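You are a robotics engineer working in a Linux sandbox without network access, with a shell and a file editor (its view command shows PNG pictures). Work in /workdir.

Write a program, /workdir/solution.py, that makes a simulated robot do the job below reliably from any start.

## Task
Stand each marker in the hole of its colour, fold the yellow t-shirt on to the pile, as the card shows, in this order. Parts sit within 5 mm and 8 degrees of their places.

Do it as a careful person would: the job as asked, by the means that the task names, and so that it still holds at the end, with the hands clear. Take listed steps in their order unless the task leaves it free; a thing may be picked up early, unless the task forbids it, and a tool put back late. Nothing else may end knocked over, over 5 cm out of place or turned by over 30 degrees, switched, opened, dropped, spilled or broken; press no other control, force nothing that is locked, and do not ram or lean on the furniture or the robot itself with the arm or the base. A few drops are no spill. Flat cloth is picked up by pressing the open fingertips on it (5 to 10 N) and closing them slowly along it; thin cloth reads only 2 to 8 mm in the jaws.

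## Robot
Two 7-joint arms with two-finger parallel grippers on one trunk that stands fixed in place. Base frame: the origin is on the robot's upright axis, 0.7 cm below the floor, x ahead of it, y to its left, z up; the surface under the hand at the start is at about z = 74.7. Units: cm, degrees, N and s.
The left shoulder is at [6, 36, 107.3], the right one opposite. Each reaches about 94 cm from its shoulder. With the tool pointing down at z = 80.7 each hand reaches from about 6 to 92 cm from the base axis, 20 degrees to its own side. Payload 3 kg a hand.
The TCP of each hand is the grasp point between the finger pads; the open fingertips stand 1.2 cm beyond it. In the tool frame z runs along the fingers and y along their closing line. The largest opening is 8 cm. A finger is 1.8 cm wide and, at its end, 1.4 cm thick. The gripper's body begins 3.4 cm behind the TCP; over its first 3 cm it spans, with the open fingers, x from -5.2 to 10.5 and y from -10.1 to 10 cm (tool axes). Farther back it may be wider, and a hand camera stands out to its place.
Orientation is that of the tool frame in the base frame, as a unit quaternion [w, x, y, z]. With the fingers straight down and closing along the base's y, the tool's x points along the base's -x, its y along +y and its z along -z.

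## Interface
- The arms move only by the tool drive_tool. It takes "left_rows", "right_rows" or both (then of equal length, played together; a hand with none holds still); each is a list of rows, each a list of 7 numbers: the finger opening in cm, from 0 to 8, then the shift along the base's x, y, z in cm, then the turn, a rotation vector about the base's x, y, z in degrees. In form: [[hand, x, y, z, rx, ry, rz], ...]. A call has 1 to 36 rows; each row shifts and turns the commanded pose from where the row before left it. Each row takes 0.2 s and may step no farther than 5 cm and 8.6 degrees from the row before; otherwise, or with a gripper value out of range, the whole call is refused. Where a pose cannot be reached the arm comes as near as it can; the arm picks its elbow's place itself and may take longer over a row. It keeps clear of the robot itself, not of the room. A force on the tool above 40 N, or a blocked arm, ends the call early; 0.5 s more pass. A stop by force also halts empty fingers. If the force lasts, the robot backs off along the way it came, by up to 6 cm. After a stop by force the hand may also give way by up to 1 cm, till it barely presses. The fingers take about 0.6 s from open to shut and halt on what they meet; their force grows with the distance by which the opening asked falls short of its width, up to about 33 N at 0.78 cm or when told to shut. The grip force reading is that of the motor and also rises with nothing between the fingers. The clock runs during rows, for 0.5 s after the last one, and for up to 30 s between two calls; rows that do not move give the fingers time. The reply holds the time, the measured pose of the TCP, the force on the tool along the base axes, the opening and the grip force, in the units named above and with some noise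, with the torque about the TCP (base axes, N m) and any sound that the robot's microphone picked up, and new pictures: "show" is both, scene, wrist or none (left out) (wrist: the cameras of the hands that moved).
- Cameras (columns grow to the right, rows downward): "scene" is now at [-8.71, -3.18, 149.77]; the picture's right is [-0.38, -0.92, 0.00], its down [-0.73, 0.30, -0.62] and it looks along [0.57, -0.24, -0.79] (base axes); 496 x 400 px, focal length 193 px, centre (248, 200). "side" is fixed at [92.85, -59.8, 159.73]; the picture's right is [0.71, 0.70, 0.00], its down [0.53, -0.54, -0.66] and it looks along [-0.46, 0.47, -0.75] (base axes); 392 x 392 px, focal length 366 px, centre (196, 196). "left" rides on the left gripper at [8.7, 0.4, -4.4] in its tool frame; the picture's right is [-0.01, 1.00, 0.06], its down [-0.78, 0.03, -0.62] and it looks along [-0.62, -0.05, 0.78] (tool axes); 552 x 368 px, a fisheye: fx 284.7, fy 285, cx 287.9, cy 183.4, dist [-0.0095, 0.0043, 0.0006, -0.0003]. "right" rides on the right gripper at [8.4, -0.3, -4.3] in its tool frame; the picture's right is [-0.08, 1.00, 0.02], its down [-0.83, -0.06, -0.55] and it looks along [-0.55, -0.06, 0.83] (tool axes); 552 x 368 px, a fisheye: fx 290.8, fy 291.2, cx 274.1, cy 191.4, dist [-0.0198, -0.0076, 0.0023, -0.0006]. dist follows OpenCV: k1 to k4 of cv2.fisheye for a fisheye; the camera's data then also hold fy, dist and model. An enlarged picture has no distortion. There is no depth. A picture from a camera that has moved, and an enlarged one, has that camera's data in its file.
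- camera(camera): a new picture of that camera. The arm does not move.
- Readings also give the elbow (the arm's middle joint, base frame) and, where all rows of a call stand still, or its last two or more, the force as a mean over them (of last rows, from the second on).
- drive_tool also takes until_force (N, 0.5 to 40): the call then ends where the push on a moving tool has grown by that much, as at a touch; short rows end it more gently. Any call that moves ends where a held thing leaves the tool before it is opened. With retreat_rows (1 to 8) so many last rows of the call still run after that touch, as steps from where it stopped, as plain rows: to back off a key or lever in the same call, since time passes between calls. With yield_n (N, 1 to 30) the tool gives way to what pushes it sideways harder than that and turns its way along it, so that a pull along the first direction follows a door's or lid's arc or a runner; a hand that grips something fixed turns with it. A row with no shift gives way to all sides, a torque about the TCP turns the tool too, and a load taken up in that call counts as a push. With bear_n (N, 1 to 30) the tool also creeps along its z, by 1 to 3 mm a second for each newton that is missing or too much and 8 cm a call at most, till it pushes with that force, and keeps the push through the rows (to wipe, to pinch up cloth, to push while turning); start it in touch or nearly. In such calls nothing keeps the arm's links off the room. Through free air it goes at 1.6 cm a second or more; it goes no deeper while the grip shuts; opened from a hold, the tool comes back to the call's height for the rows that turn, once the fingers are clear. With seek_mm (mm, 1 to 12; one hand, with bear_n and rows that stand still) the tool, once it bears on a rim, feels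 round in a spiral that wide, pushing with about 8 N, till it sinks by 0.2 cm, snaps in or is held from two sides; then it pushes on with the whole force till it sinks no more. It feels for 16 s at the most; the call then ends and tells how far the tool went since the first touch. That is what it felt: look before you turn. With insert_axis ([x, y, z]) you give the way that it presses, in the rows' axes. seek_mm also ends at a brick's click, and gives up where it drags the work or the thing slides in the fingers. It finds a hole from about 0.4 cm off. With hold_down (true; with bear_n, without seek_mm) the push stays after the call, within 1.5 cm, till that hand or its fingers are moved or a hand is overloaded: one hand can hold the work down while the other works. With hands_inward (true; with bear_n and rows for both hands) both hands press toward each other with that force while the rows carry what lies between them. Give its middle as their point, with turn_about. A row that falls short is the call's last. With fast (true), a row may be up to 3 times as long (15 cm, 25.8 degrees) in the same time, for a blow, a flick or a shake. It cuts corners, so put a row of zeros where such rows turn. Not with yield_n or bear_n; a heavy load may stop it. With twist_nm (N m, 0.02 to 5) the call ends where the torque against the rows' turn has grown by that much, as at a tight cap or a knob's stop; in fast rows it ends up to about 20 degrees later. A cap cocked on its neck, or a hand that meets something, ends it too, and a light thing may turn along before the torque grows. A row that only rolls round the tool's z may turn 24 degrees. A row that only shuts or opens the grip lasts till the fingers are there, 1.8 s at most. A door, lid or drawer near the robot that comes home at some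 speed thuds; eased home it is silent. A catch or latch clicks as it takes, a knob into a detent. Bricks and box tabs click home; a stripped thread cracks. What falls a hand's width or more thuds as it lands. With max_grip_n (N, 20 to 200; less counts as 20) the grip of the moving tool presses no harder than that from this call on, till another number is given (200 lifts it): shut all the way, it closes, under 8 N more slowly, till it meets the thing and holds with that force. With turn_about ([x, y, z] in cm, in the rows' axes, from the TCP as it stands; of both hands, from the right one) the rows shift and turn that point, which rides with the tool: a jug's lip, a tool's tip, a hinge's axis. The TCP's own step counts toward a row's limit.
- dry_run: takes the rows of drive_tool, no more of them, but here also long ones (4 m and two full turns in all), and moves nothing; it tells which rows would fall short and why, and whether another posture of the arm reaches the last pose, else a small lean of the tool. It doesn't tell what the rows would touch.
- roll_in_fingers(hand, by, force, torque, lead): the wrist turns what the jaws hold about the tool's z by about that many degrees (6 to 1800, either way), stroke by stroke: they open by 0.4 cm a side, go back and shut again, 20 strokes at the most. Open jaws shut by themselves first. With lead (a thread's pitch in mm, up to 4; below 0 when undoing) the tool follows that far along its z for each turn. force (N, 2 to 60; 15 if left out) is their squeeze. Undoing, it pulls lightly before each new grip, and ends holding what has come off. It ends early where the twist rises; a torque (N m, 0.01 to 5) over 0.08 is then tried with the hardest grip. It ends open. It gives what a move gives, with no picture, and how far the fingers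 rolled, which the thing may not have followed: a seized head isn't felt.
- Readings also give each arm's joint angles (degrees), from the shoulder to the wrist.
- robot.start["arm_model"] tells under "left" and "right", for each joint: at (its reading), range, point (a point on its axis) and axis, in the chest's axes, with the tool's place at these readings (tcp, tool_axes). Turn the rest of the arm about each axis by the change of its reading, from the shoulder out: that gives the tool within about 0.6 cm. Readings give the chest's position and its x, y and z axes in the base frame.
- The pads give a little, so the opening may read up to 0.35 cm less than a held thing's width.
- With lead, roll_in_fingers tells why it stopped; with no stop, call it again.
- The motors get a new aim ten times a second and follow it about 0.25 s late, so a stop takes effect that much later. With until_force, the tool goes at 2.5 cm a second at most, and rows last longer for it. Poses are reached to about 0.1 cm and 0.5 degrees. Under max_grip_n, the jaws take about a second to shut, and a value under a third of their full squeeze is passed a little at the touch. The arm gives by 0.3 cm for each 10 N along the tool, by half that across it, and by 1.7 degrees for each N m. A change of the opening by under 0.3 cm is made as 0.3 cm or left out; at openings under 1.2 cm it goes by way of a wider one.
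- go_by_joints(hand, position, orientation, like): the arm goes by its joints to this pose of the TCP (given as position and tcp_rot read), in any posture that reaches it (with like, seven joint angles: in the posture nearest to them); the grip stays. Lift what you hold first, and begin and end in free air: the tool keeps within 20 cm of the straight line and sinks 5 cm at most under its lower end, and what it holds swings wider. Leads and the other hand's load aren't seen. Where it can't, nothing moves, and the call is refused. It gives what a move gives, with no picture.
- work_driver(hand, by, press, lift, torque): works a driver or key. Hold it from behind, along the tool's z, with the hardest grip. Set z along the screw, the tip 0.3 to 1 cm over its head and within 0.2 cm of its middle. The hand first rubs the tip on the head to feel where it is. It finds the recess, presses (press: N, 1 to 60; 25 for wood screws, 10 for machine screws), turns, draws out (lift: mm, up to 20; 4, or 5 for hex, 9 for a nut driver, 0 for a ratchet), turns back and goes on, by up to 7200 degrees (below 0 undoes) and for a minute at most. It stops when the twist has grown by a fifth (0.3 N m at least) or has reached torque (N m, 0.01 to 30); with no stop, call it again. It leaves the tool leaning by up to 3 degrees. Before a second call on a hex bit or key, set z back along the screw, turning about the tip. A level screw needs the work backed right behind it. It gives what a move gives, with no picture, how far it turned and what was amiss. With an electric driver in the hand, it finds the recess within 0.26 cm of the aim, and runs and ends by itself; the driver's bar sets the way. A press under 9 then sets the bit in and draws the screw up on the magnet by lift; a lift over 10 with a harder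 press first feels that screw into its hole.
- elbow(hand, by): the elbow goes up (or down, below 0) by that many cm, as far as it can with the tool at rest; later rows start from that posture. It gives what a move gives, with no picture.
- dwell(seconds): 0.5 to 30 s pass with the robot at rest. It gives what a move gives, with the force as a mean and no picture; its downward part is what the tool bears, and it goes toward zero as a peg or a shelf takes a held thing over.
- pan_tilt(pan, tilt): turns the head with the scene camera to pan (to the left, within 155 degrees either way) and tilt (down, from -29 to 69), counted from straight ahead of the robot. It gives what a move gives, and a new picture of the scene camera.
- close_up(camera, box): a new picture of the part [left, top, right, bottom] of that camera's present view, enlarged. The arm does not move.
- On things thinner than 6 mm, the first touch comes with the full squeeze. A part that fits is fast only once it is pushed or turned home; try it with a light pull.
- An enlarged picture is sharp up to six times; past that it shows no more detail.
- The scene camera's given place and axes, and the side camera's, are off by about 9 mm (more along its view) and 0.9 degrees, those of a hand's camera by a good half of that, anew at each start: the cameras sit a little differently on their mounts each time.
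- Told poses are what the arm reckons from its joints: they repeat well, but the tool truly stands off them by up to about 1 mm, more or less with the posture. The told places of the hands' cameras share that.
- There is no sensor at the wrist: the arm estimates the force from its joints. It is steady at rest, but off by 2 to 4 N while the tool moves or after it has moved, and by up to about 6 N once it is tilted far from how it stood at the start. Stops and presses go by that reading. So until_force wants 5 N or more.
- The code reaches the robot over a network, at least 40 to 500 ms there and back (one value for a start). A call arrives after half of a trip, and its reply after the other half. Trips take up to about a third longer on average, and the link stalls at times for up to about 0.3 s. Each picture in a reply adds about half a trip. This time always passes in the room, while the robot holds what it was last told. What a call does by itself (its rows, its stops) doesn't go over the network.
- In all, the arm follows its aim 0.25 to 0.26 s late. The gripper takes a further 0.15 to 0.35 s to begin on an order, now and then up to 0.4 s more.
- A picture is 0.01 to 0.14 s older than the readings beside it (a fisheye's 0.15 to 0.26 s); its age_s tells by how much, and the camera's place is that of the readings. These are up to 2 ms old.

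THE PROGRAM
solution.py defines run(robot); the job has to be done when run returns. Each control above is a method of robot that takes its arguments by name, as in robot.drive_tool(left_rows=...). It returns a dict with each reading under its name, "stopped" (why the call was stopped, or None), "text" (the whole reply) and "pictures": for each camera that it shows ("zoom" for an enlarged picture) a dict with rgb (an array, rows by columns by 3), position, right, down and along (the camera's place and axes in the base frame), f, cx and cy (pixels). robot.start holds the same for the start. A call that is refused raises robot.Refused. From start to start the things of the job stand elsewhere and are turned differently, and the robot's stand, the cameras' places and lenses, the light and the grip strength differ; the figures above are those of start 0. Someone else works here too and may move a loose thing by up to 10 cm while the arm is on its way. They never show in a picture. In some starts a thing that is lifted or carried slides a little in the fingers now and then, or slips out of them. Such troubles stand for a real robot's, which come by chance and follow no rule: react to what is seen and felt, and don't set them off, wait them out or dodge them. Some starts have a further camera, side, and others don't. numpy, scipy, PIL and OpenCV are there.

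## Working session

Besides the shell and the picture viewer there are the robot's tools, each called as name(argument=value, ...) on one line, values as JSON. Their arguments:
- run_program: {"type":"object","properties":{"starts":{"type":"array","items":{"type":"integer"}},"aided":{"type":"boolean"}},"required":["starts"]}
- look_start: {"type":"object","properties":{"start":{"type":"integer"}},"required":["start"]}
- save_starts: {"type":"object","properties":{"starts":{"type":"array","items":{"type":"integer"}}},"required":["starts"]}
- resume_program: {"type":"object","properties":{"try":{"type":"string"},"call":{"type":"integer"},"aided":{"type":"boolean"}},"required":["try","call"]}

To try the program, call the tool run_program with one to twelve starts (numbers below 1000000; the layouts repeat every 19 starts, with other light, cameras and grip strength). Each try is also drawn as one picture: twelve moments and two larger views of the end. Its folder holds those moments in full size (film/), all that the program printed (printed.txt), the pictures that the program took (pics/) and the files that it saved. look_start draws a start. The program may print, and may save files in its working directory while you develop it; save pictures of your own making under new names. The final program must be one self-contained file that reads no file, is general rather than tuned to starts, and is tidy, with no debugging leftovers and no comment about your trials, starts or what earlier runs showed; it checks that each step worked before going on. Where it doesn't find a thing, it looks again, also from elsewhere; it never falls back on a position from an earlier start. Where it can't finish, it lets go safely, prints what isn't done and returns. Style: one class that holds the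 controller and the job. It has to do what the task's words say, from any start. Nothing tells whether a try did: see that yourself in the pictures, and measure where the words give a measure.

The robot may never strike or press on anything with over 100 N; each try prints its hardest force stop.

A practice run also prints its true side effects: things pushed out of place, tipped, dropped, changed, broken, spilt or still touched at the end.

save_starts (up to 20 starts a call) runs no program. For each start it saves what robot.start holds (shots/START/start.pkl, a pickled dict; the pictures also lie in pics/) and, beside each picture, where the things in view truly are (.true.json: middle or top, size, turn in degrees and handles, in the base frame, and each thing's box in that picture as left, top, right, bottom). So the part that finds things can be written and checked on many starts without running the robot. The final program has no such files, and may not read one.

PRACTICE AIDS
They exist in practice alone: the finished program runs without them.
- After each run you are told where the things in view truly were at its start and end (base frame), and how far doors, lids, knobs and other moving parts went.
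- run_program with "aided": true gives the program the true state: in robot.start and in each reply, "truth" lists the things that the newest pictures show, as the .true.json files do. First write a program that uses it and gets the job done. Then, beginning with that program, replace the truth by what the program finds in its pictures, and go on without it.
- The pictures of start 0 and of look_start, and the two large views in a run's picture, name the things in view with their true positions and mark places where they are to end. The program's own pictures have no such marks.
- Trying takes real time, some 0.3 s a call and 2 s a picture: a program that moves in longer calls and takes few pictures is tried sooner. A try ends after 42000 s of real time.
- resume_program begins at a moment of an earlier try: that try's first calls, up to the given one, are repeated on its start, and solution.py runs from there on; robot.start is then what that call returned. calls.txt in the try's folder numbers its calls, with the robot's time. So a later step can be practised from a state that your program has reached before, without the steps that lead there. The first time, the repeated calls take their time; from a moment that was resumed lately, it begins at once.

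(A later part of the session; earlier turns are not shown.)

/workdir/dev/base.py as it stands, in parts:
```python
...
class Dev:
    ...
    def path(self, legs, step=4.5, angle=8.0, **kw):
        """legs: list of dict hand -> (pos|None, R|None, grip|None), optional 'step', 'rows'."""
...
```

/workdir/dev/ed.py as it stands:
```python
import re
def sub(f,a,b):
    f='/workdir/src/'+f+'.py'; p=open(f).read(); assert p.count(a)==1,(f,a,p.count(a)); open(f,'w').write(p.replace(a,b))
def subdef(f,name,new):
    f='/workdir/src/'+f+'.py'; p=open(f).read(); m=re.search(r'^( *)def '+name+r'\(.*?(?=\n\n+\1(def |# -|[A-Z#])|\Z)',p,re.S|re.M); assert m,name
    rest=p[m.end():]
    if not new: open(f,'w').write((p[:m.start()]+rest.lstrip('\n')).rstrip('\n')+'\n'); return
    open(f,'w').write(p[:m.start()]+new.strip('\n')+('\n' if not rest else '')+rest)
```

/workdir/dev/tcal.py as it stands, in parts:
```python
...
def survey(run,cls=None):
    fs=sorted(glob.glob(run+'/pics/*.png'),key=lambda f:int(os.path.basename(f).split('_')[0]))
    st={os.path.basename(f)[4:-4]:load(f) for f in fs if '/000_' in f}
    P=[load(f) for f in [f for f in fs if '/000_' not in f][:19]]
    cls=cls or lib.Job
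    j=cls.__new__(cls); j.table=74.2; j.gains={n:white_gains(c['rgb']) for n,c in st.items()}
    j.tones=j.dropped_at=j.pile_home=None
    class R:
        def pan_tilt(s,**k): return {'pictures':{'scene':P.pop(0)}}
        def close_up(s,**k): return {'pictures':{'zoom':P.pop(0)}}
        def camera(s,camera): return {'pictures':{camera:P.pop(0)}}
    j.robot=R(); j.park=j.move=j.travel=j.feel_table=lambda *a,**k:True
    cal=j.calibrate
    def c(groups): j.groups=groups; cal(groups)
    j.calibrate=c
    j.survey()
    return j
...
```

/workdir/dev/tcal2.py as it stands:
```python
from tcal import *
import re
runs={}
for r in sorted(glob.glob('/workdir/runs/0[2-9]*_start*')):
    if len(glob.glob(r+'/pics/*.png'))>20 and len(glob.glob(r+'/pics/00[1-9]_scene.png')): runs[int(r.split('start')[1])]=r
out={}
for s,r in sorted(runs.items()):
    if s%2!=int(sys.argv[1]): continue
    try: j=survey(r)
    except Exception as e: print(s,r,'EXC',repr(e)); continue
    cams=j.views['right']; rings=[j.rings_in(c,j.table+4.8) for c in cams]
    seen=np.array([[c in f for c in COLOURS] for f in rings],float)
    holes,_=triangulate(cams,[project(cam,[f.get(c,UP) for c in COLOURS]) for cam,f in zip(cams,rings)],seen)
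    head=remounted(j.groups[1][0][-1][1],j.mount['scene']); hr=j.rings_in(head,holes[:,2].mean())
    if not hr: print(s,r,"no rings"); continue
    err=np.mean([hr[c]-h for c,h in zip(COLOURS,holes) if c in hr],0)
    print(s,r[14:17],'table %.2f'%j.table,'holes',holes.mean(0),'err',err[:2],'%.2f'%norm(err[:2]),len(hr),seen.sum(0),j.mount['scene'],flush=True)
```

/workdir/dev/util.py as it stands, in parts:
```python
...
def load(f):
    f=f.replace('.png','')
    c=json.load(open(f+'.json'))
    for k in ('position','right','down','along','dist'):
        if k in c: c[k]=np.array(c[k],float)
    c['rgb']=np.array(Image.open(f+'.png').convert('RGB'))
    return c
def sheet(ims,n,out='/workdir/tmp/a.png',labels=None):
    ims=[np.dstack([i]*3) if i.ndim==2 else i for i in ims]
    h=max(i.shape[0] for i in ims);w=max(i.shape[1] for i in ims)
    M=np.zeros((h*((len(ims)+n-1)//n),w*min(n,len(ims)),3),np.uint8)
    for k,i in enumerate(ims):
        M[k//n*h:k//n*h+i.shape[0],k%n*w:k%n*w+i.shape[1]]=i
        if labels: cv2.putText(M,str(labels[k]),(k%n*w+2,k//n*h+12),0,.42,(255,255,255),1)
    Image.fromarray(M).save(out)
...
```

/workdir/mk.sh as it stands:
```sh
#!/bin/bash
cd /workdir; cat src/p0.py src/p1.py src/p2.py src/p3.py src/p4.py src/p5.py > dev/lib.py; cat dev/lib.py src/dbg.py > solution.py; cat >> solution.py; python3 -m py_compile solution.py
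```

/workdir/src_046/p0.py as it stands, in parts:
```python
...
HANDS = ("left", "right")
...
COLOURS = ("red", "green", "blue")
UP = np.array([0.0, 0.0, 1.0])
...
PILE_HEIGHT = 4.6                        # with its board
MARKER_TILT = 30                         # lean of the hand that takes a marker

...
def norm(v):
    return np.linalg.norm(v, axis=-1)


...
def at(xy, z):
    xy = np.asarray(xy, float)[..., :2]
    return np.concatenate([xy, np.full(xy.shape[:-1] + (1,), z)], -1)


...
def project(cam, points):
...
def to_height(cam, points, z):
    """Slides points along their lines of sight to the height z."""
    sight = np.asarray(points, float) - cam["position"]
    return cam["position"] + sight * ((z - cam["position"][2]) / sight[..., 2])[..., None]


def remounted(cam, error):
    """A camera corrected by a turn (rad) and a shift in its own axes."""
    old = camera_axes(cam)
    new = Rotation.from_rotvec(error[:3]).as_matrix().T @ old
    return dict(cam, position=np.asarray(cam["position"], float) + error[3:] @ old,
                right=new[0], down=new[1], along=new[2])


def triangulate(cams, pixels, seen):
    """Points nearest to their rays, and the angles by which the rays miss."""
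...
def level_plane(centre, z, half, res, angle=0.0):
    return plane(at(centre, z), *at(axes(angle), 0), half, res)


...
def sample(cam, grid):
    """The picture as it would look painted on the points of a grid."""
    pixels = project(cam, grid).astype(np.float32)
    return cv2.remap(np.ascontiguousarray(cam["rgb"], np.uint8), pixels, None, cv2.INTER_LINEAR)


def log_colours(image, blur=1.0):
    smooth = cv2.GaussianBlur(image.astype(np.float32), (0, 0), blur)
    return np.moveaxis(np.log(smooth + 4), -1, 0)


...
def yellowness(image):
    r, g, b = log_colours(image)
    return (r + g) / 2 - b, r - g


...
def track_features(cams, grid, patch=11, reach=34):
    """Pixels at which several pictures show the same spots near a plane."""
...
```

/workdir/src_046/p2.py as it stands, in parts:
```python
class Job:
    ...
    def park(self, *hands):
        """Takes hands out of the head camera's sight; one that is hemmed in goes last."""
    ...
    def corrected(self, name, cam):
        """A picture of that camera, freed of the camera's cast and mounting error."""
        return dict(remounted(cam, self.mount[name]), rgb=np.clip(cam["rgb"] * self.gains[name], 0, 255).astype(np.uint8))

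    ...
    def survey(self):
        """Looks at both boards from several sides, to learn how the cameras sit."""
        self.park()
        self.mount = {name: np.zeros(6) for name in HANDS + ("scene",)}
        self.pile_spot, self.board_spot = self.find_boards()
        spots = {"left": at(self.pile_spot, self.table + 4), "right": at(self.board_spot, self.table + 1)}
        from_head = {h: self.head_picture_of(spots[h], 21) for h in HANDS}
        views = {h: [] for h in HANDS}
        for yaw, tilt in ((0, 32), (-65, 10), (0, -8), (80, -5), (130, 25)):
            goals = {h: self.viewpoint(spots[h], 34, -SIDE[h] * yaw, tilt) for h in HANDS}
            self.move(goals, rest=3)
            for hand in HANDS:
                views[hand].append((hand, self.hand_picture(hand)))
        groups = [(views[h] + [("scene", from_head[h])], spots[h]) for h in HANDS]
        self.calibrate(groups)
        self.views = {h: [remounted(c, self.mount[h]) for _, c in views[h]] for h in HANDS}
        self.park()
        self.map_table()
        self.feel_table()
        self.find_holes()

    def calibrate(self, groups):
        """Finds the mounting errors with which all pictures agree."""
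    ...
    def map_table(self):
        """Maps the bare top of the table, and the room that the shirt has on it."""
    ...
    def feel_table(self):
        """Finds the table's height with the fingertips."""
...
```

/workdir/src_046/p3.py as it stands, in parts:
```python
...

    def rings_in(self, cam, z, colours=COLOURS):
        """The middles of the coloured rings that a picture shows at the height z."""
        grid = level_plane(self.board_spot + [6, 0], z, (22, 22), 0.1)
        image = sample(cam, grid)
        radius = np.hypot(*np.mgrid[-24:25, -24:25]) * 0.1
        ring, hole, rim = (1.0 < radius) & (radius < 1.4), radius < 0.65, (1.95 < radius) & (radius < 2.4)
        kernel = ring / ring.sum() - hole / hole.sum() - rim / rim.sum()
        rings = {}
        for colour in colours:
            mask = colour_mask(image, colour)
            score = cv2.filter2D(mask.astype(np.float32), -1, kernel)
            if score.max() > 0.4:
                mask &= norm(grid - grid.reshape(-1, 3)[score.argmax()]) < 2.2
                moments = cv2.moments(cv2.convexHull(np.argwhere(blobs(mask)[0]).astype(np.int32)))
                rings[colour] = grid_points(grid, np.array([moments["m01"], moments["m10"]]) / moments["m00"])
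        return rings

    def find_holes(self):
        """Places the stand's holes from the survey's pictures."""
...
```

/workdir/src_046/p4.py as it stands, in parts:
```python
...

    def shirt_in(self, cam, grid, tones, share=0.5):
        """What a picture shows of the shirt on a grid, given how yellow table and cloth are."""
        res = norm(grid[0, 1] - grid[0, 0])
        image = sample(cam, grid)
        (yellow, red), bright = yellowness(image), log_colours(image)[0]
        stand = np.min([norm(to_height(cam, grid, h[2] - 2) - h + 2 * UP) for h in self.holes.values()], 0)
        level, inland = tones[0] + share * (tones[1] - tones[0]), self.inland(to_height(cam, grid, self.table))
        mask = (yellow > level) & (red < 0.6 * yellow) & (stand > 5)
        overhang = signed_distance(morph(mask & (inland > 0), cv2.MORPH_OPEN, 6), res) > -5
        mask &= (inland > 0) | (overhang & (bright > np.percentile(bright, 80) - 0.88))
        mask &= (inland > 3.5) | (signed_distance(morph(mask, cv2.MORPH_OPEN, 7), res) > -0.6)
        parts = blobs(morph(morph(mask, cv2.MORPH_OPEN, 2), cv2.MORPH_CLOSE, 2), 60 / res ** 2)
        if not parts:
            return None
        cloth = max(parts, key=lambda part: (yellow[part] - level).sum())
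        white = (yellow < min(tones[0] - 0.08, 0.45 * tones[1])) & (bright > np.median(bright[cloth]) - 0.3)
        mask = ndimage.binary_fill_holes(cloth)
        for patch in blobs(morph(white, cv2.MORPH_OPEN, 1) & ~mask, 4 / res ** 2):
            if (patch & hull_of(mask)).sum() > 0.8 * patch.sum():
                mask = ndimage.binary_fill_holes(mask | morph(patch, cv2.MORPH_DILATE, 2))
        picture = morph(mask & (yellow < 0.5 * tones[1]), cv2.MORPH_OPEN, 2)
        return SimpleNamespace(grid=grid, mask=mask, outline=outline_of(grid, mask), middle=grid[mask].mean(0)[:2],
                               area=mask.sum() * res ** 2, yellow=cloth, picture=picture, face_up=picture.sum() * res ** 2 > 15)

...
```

View /workdir/tmp/a.png

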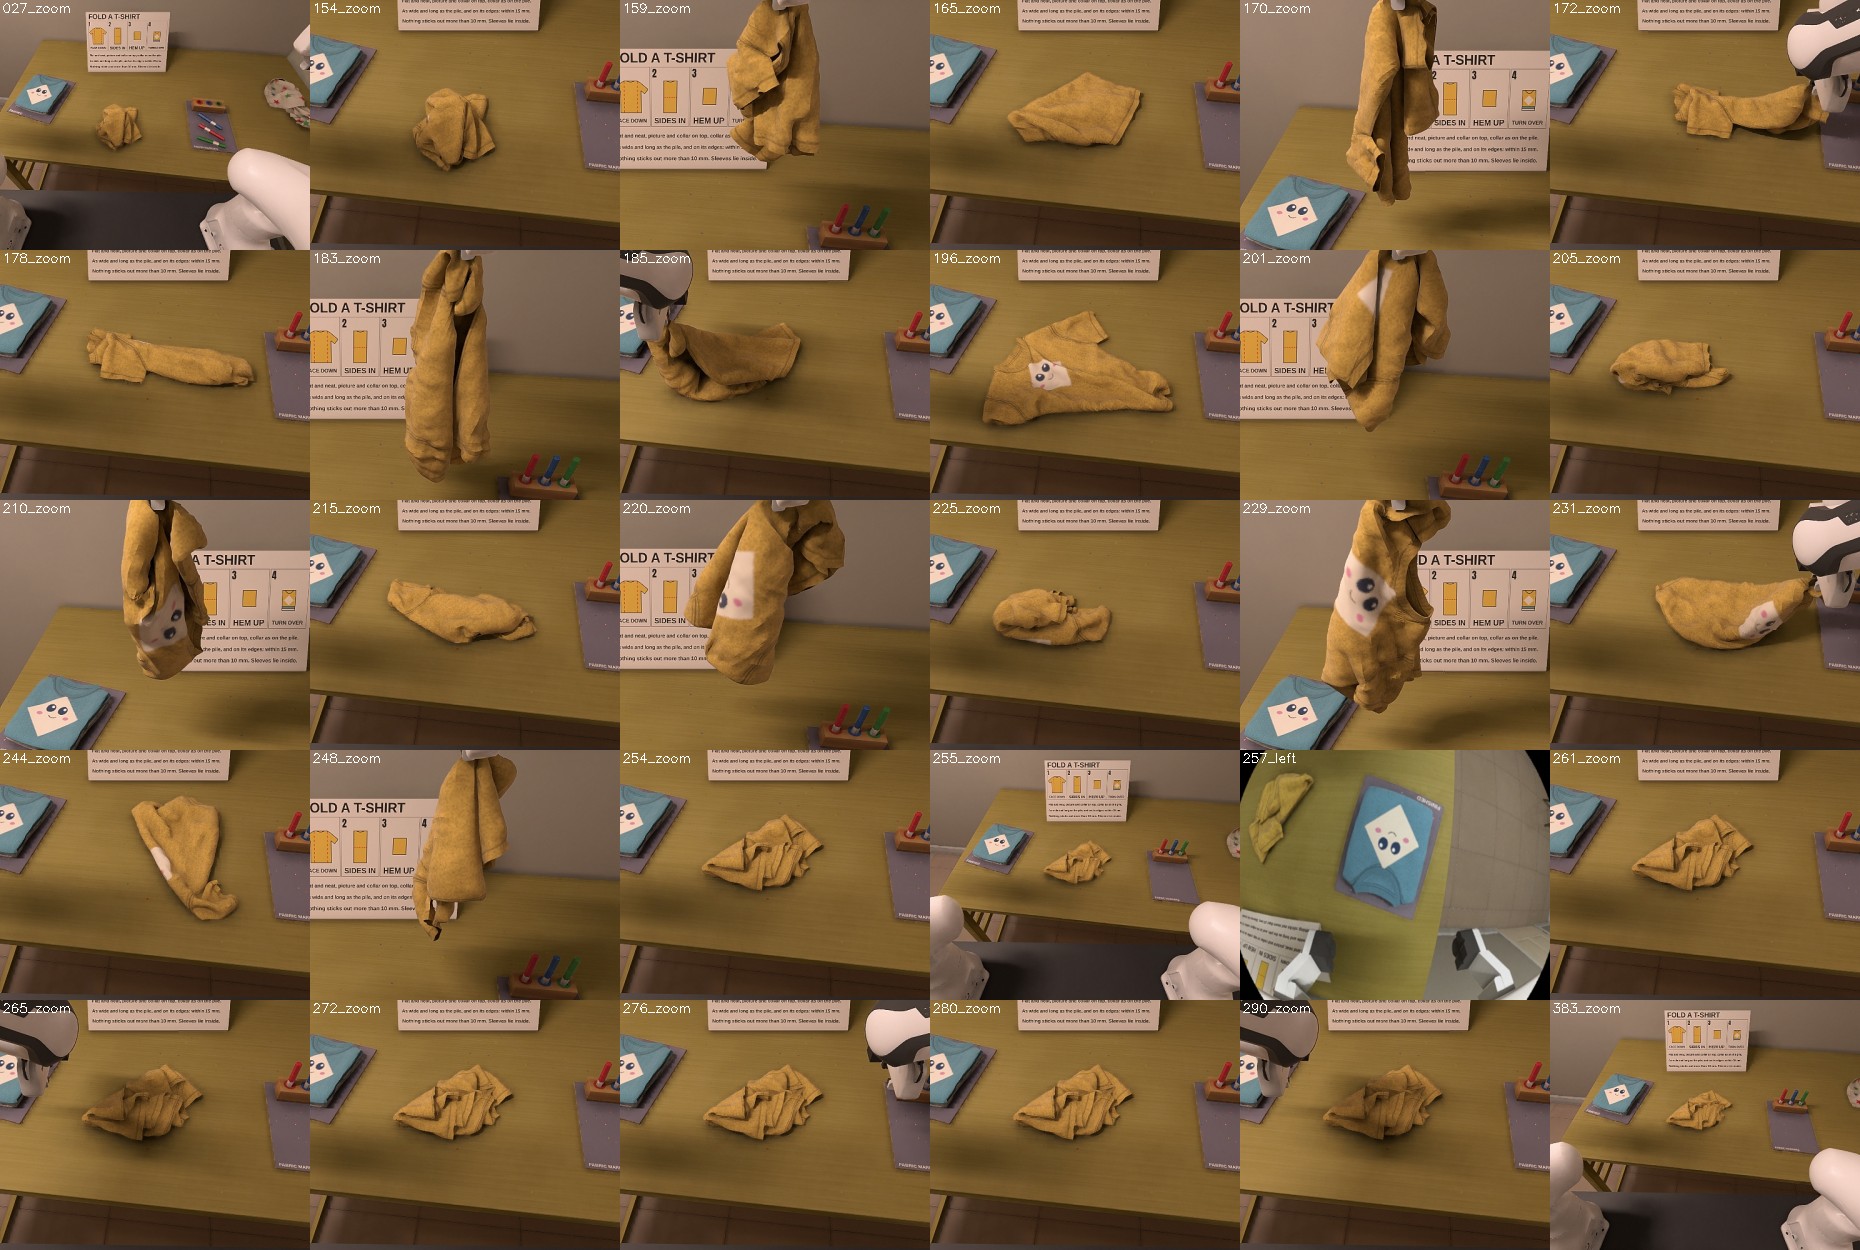

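```bash
cd /workdir/dev; cat > tcol.py <<'E'
from tcal import *
def maps(im,blur=1.0):
    r,g,b=log_colours(im,blur)
    return (r+g)/2-b, r-g, g
def show(a,lo,hi): return cv2.applyColorMap((np.clip((a-lo)/(hi-lo),0,1)*255).astype(np.uint8),cv2.COLORMAP_TURBO)[...,::-1]
if __name__=='__main__':
    run='/workdir/runs/046_start137'
    j=survey(run); print(j.gains)
    ims=[]
    for n in (196,254,257):
        f=glob.glob(run+'/pics/%03d_*.png'%n)[0]; name='left' if 'left' in f else 'scene'
        cam=j.corrected(name,load(f)); g=level_plane((50,0),j.table+.5,(38,38),.2); im=sample(cam,g)
        y,r,l=maps(im); my,mr=np.median(y[80:280,100:300]),np.median(r[80:280,100:300]); print(my,mr)
        l0=np.log(im[...,1].astype(np.float32)+4); t=np.sqrt(cv2.GaussianBlur((l0-cv2.GaussianBlur(l0,(0,0),2))**2,(0,0),2))
        ims+=[im,show(y,my-.2,my+.3),show(r,mr-.15,mr+.2),show(t,0,.08)]
    sheet(ims,4)
E
python3 tcol.py; ls ../shots | wc -l; ls
```

```text
{'scene': array([1., 1., 1.]), 'left': array([1., 1., 1.]), 'right': array([1., 1., 1.]), 'side': array([1., 1., 1.])}
0.8260802 0.29412127
0.81333756 0.265738
0.7522831 0.12315273
119
b38.py
b44.py
b47.py
base.py
cast.py
cloth.py
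e1.py
e2.py
e3.py
e4.py
e40.py
e41.py
e42.py
e5.py
e6.py
ed.py
fake.py
full.py
kin.py
layouts.pkl
lays.pkl
lib.py
maps.pkl
mark.py
rehearse.py
seq.py
slide.py
slide2.py
slide3.py
t1.py
t10.py
t104.py
t11.py
t12.py
t13.py
t14.py
t15.py
t16.py
t17.py
t18.py
t19.py
t2.py
t20.py
t21.py
t22.py
t23.py
t3.py
t30.py
t31.py
t32.py
t33.py
t34.py
t35.py
t36.py
t37.py
t4.py
t40.py
t41.py
t5.py
t6.py
t7.py
t8.py
t9.py
tcal.py
tcal2.py
tcol.py
trim.py
trim2.py
trim3.py
util.py
vp.py
vq.py
x1.py
```

View /workdir/tmp/a.png

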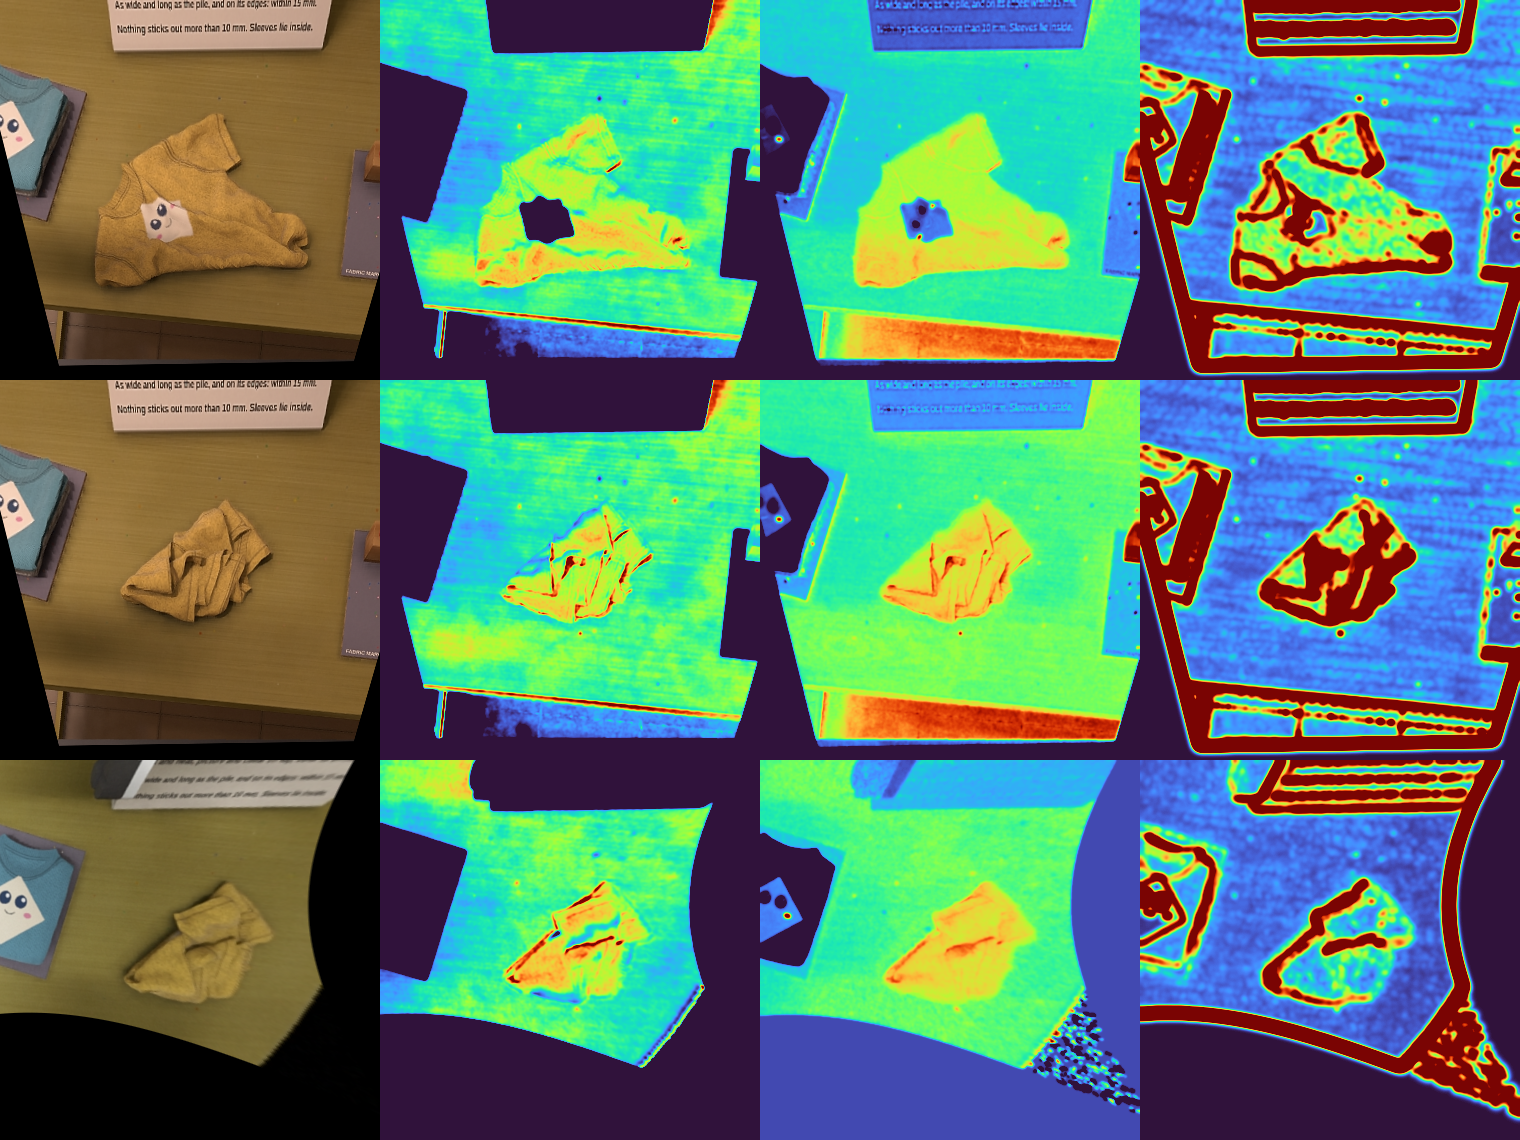

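```bash
cd /workdir/dev && ls ../shots/500 ../shots/500/pics; python3 -c "
import json;d=json.load(open('../shots/500/pics/000_scene.true.json'));print([t for t in (d if isinstance(d,list) else d['things']) if 'yellow' in t['name']])"; cat > tcol2.py <<'E'
from tcol import *
out=[]
for d in sorted(glob.glob('/workdir/shots/*')):
    try:
        c=load(d+'/pics/000_scene'); T=json.load(open(d+'/pics/000_scene.true.json'))
    except Exception as e: continue
    t=[t for t in T if t['name']=='yellow t-shirt']
    if not t: continue
    m=np.array(t[0]['centre']); z=min(p[2] for p in t[0]['own_corners'])
    a=np.dstack(maps(sample(c,level_plane(m,m[2],(4,4),.4)),.3)).reshape(-1,3)
    g=level_plane(m+[8,0,0],z,(16,18),.4); b=np.dstack(maps(sample(c,g),.3))[norm(g[...,:2]-m[:2])>15]
    out.append([int(d.split('/')[-1]),*(np.median(a,0)-np.median(b,0)),*np.median(a,0)[:2]])
out=np.array(out); out=out[out[:,1].argsort()]
print(len(out)); print(out[:28]); print(np.percentile(out[:,1:],[5,25,50,75,95],axis=0))
E
python3 tcol2.py
```

```text
../shots/500:
pics
start.pkl

../shots/500/pics:
000_left.json
000_left.png
000_left.true.json
000_right.json
000_right.png
000_right.true.json
000_scene.json
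000_scene.png
000_scene.true.json
000_side.json
000_side.png
000_side.true.json
[{'name': 'yellow t-shirt', 'centre': [54.6, 16.4, 77.5], 'corners': [[45.0, 22.4, 74.7], [58.4, 4.3, 75.1], [64.1, 11.2, 74.5], [48.4, 26.9, 74.7]], 'top_z': 85.4, 'own_corners': [[46.7, 16.6, 74.5], [54.0, 16.9, 74.4], [58.7, 6.2, 74.4], [49.8, 24.5, 74.4]], 'lies_open': 0.2, 'neck': [62.8, 13.5, 74.8], 'box': [191, 184, 245, 226]}]Traceback (most recent call last):
  File "/workdir/dev/tcol2.py", line 7, in <module>
    t=[t for t in T if t['name']=='yellow t-shirt']
                       ~^^^^^^^^
TypeError: string indices must be integers, not 'str'
```

```bash
cd /workdir/dev && sed -i "s/for t in T if/for t in T['things'] if/" tcol2.py && python3 tcol2.py
```

```text
119
[[501.      0.08   -0.022   0.14    1.028   0.232]
 [502.      0.164  -0.067   0.141   0.78    0.168]
 [567.      0.174   0.045   0.126   0.668   0.103]
 [510.      0.216   0.013  -0.001   0.663   0.195]
 [561.      0.222   0.039  -0.07    0.827   0.192]
 [558.      0.241   0.1    -0.089   0.835   0.239]
 [105.      0.259   0.084   0.031   0.731   0.169]
 [  3.      0.26    0.1    -0.174   0.807   0.186]
 [514.      0.272  -0.004  -0.318   0.687   0.221]
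 [566.      0.277   0.07    0.037   0.897   0.321]
 [529.      0.278   0.031   0.077   0.772   0.095]
 [109.      0.291   0.028   0.208   0.917   0.15 ]
 [551.      0.293   0.073   0.091   0.892   0.303]
 [505.      0.299   0.013   0.137   0.727   0.238]
 [ 18.      0.3     0.015  -0.113   0.728   0.11 ]
 [544.      0.307   0.074  -0.238   0.816   0.202]
 [112.      0.312   0.054   0.151   0.916   0.158]
 [562.      0.313   0.087  -0.369   0.695   0.182]
 [ 11.      0.314   0.075  -0.099   0.736   0.23 ]
 [101.      0.316  -0.043  -0.168   0.705   0.074]
 [ 15.      0.32    0.071  -0.305   0.756   0.244]
 [548.      0.321  -0.001   0.389   0.574   0.136]
 [ 16.      0.322  -0.072   0.006   0.587   0.1  ]
 [568.      0.327   0.017   0.281   0.702   0.128]
 [  8.      0.33    0.059  -0.019   0.988   0.126]
 [519.      0.334   0.089   0.153   0.869   0.171]
 [531.      0.346   0.142   0.081   0.747   0.225]
 [524.      0.347  -0.004   0.068   0.741   0.229]]
[[ 0.257 -0.068 -0.306  0.676  0.089]
 [ 0.355 -0.028 -0.098  0.749  0.158]
 [ 0.419  0.026 -0.     0.839  0.186]
 [ 0.507  0.058  0.138  0.95   0.234]
 [ 0.618  0.1    0.233  1.032  0.282]]
```

```bash
cd /workdir/dev && python3 - <<'E'
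from ed import *
# --- calibration with the rings as anchors
sub('p0','''MARKER_TILT = 30 ''','''STAND_HEIGHT = 4.7                       # with its board
MARKER_TILT = 30 ''')
sub('p2','''        groups = [(views[h] + [("scene", from_head[h])], spots[h]) for h in HANDS]
        self.calibrate(groups)
        self.views = {h: [remounted(c, self.mount[h]) for _, c in views[h]] for h in HANDS}
        self.park()
        self.map_table()
        self.feel_table()
        self.find_holes()
''','''        self.calibrate({h: views[h] + [("scene", from_head[h])] for h in HANDS}, spots)
        self.park()
        self.map_table()
        self.feel_table()
''')
subdef('p2','calibrate','''    def calibrate(self, views, spots):
        """Finds the mounting errors with which all pictures agree, above all on the stand's holes, and places these."""
        names, groups = list(self.mount), [views[h] for h in ("left", "right", "right")]
        spread = np.tile([0.01, 0.01, 0.01, 0.5, 0.5, 0.5], 3)
        tracks = [track_features([c for _, c in views[h]], level_plane(spots[h], spots[h][2], (22, 20), 0.1)) for h in HANDS]
        if min(seen.shape[1] for _, seen in tracks) < 6:
            raise RuntimeError("the cameras do not show the same things")
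        tracks.append(self.track_rings([c for _, c in views["right"]]))

        def solve(errors):
            mount = dict(zip(names, (errors * spread).reshape(3, 6)))
            return [triangulate([remounted(c, mount[n]) for n, c in group], *track) for group, track in zip(groups, tracks)]

        def misfit(errors, weights):
            return np.concatenate([(miss * w[:, None]).ravel() / 0.003 for (_, miss), w in zip(solve(errors), weights)] + [errors])

        errors = np.zeros(18)
        for limit in (0.03, 0.015, 0.008, 0.005, 0.004, 0.004):
            weights = [trust * np.exp(-(norm(miss).max(0) / limit / trust) ** 2) for trust, (_, miss) in zip((1, 1, 3), solve(errors))]
            errors = optimize.least_squares(misfit, errors, args=(weights,), max_nfev=4).x
        if weights[2].max() < 1:
            raise RuntimeError("the pictures do not agree on where the stand is")
        self.mount = dict(zip(names, (errors * spread).reshape(3, 6)))
        holes = solve(errors)[2][0]
        top = np.average(holes[:, 2], weights=weights[2])
        self.holes, self.table = dict(zip(COLOURS, at(holes, top))), top - STAND_HEIGHT
''')
subdef('p3','find_holes','''    def track_rings(self, cams):
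        """The pixels at which several pictures show the three rings, and whether they do."""
        rings = [self.rings_in(cam, self.table + STAND_HEIGHT) for cam in cams]
        seen = np.array([[c in found for c in COLOURS] for found in rings], float)
        if seen.sum(0).min() < 2:
            raise RuntimeError("the stand's holes are not to be seen")
        return [project(cam, [found.get(c, UP) for c in COLOURS]) for cam, found in zip(cams, rings)], seen
''')
sub('p3','def rings_in(self, cam, z, colours=COLOURS):','def rings_in(self, cam, z):')
sub('p3','for colour in colours:','for colour in COLOURS:')
E
grep -n "self.views" ../src/*.py; cd ..; ./mk.sh </dev/null; cd dev; python3 - <<'E'
s=open('tcal.py').read()
s=s.replace("    def c(groups): j.groups=groups; cal(groups)","    def c(views,spots): j.groups=[(views[h],spots[h]) for h in HANDS]; cal(views,spots); j.views={'right':[remounted(c,j.mount['right']) for _,c in views['right'][:-1]]}")
open('tcal.py','w').write(s)
s=open('tcal2.py').read()
s=s.replace("'holes',holes.mean(0)","'holes',np.mean(list(j.holes.values()),0)")
open('tcal2.py','w').write(s)
E
(python3 tcal2.py 0 > ../tmp/c0.txt &  python3 tcal2.py 1 > ../tmp/c1.txt; wait); sort -n ../tmp/c0.txt ../tmp/c1.txt > ../tmp/cal_new.txt; python3 - <<'E'
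import re,numpy as np
np.set_printoptions(precision=2,suppress=True,linewidth=200)
def rd(f):
    o={}
    for l in open(f):
        if 'holes' in l and 'EXC' not in l: o[int(l.split()[0])]=np.array([float(x) for x in re.findall(r'-?\d+\.\d*',l)])
        else: print(l.strip())
    return o
a,b=rd('/workdir/tmp/cal_old.txt'),rd('/workdir/tmp/cal_new.txt')
ks=[k for k in a if k in b]; A,B=np.array([a[k] for k in ks]),np.array([b[k] for k in ks])
print(len(ks),'scene err old',np.percentile(A[:,6],[50,90,100]),'new',np.percentile(B[:,6],[50,90,100]))
print('table/holes diff',np.percentile(B[:,:4]-A[:,:4],[0,5,50,95,100],axis=0)); print(b[140],b[85],b[74])
E
```

```text
39 /workdir/runs/026_start39 no rings
60 /workdir/runs/029_start60 no rings
39 /workdir/runs/026_start39 no rings
60 /workdir/runs/029_start60 no rings
101 scene err old [0.15 0.39 1.47] new [0.01 0.02 0.05]
table/holes diff [[-0.91 -0.2  -0.15 -0.08]
 [-0.35 -0.09 -0.06 -0.04]
 [ 0.03  0.01  0.    0.01]
 [ 0.26  0.13  0.08  0.06]
 [ 0.35  0.27  0.14  0.12]]
[ 74.77  61.88 -30.67  79.47  -0.     0.01   0.01   5.     5.     5.    -0.02   0.01   0.01   0.16   0.49   0.36] [ 73.48  61.82 -44.28  78.18  -0.01  -0.01   0.01   5.     5.     5.    -0.01  -0.01  -0.02  -0.27   0.12   1.5 ] [ 73.51  61.41 -16.25  78.21   0.05   0.01   0.05   5.     5.     5.    -0.01   0.01   0.     0.54  -0.18  -0.08]
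```

```bash
cd /workdir/dev && python3 - <<'E'
from ed import *
sub('p4','''    def shirt_in(self, cam, grid, tones, share=0.5):
        """What a picture shows of the shirt on a grid, given how yellow table and cloth are."""
        res = norm(grid[0, 1] - grid[0, 0])
        image = sample(cam, grid)
        (yellow, red), bright = yellowness(image), log_colours(image)[0]
        stand = np.min([norm(to_height(cam, grid, h[2] - 2) - h + 2 * UP) for h in self.holes.values()], 0)
        level, inland = tones[0] + share * (tones[1] - tones[0]), self.inland(to_height(cam, grid, self.table))
        mask = (yellow > level) & (red < 0.6 * yellow) & (stand > 5)
''','''    def tint_in(self, cam, grid):
        """How yellow a picture is on a grid, the stand left out.

        On a table that is as yellow as the shirt, being more or less red than the table counts too.
        """
        yellow, red = yellowness(sample(cam, grid))
        if self.red_weight:
            top_yellow, top_red = yellowness(sample(cam, self.map_grid))
            top = self.bare & (self.flat > 2) & (top_yellow > 0.2)
            least = np.median(top_yellow[top]) - 0.2
            wood = top = top & (top_yellow > least)
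            for _ in range(6):
                trend = np.linalg.lstsq(self.map_grid[wood], top_red[wood], rcond=None)[0]
                wood = top & (self.red_weight * (top_red - self.map_grid @ trend) < 0.06)
            spots = np.minimum(to_height(cam, grid, self.table), self.map_grid[0, 0])
            yellow += self.red_weight * (red - spots @ trend) * (yellow > least) * (self.inland(spots) > 0.5)
        stand = np.min([norm(to_height(cam, grid, h[2] - 2) - h + 2 * UP) for h in self.holes.values()], 0)
        return yellow * (red < 0.6 * yellow) * (stand > 5)

    def shirt_in(self, cam, grid, tones, share=0.5):
        """What a picture shows of the shirt on a grid, given how yellow table and cloth are."""
        res = norm(grid[0, 1] - grid[0, 0])
        yellow, bright = self.tint_in(cam, grid), log_colours(sample(cam, grid))[0]
        level, inland = tones[0] + share * (tones[1] - tones[0]), self.inland(to_height(cam, grid, self.table))
        mask = yellow > level
''')
E
python3 - <<'E'
from tcol import *
ims=[]
for r in ('026_start39','029_start60'):
    fs=sorted(glob.glob('/workdir/runs/'+r+'/pics/*.png'))[4:9]
    ims+=[cv2.resize(load(f)['rgb'],(300,240)) for f in fs]
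for s in (501,502,567):
    d=f'/workdir/shots/{s}'; T=json.load(open(d+'/pics/000_scene.true.json'))['things']; t=[t for t in T if t['name']=='yellow t-shirt'][0]
    c=load(d+'/pics/000_'+('side' if os.path.exists(d+'/pics/000_side.png') else 'scene')); im=sample(c,level_plane(t['centre'],75,(24,30),.2)); y,r,l=maps(im); my,mr=np.median(y),np.median(r)
    ims+=[im,show(y,my-.2,my+.3),show(r,mr-.15,mr+.2),cv2.resize(load(d+'/pics/000_left')['rgb'],(300,240)),cv2.resize(load(d+'/pics/000_scene')['rgb'],(300,240))]
sheet(ims,5)
E
```

```text
(no output)
```

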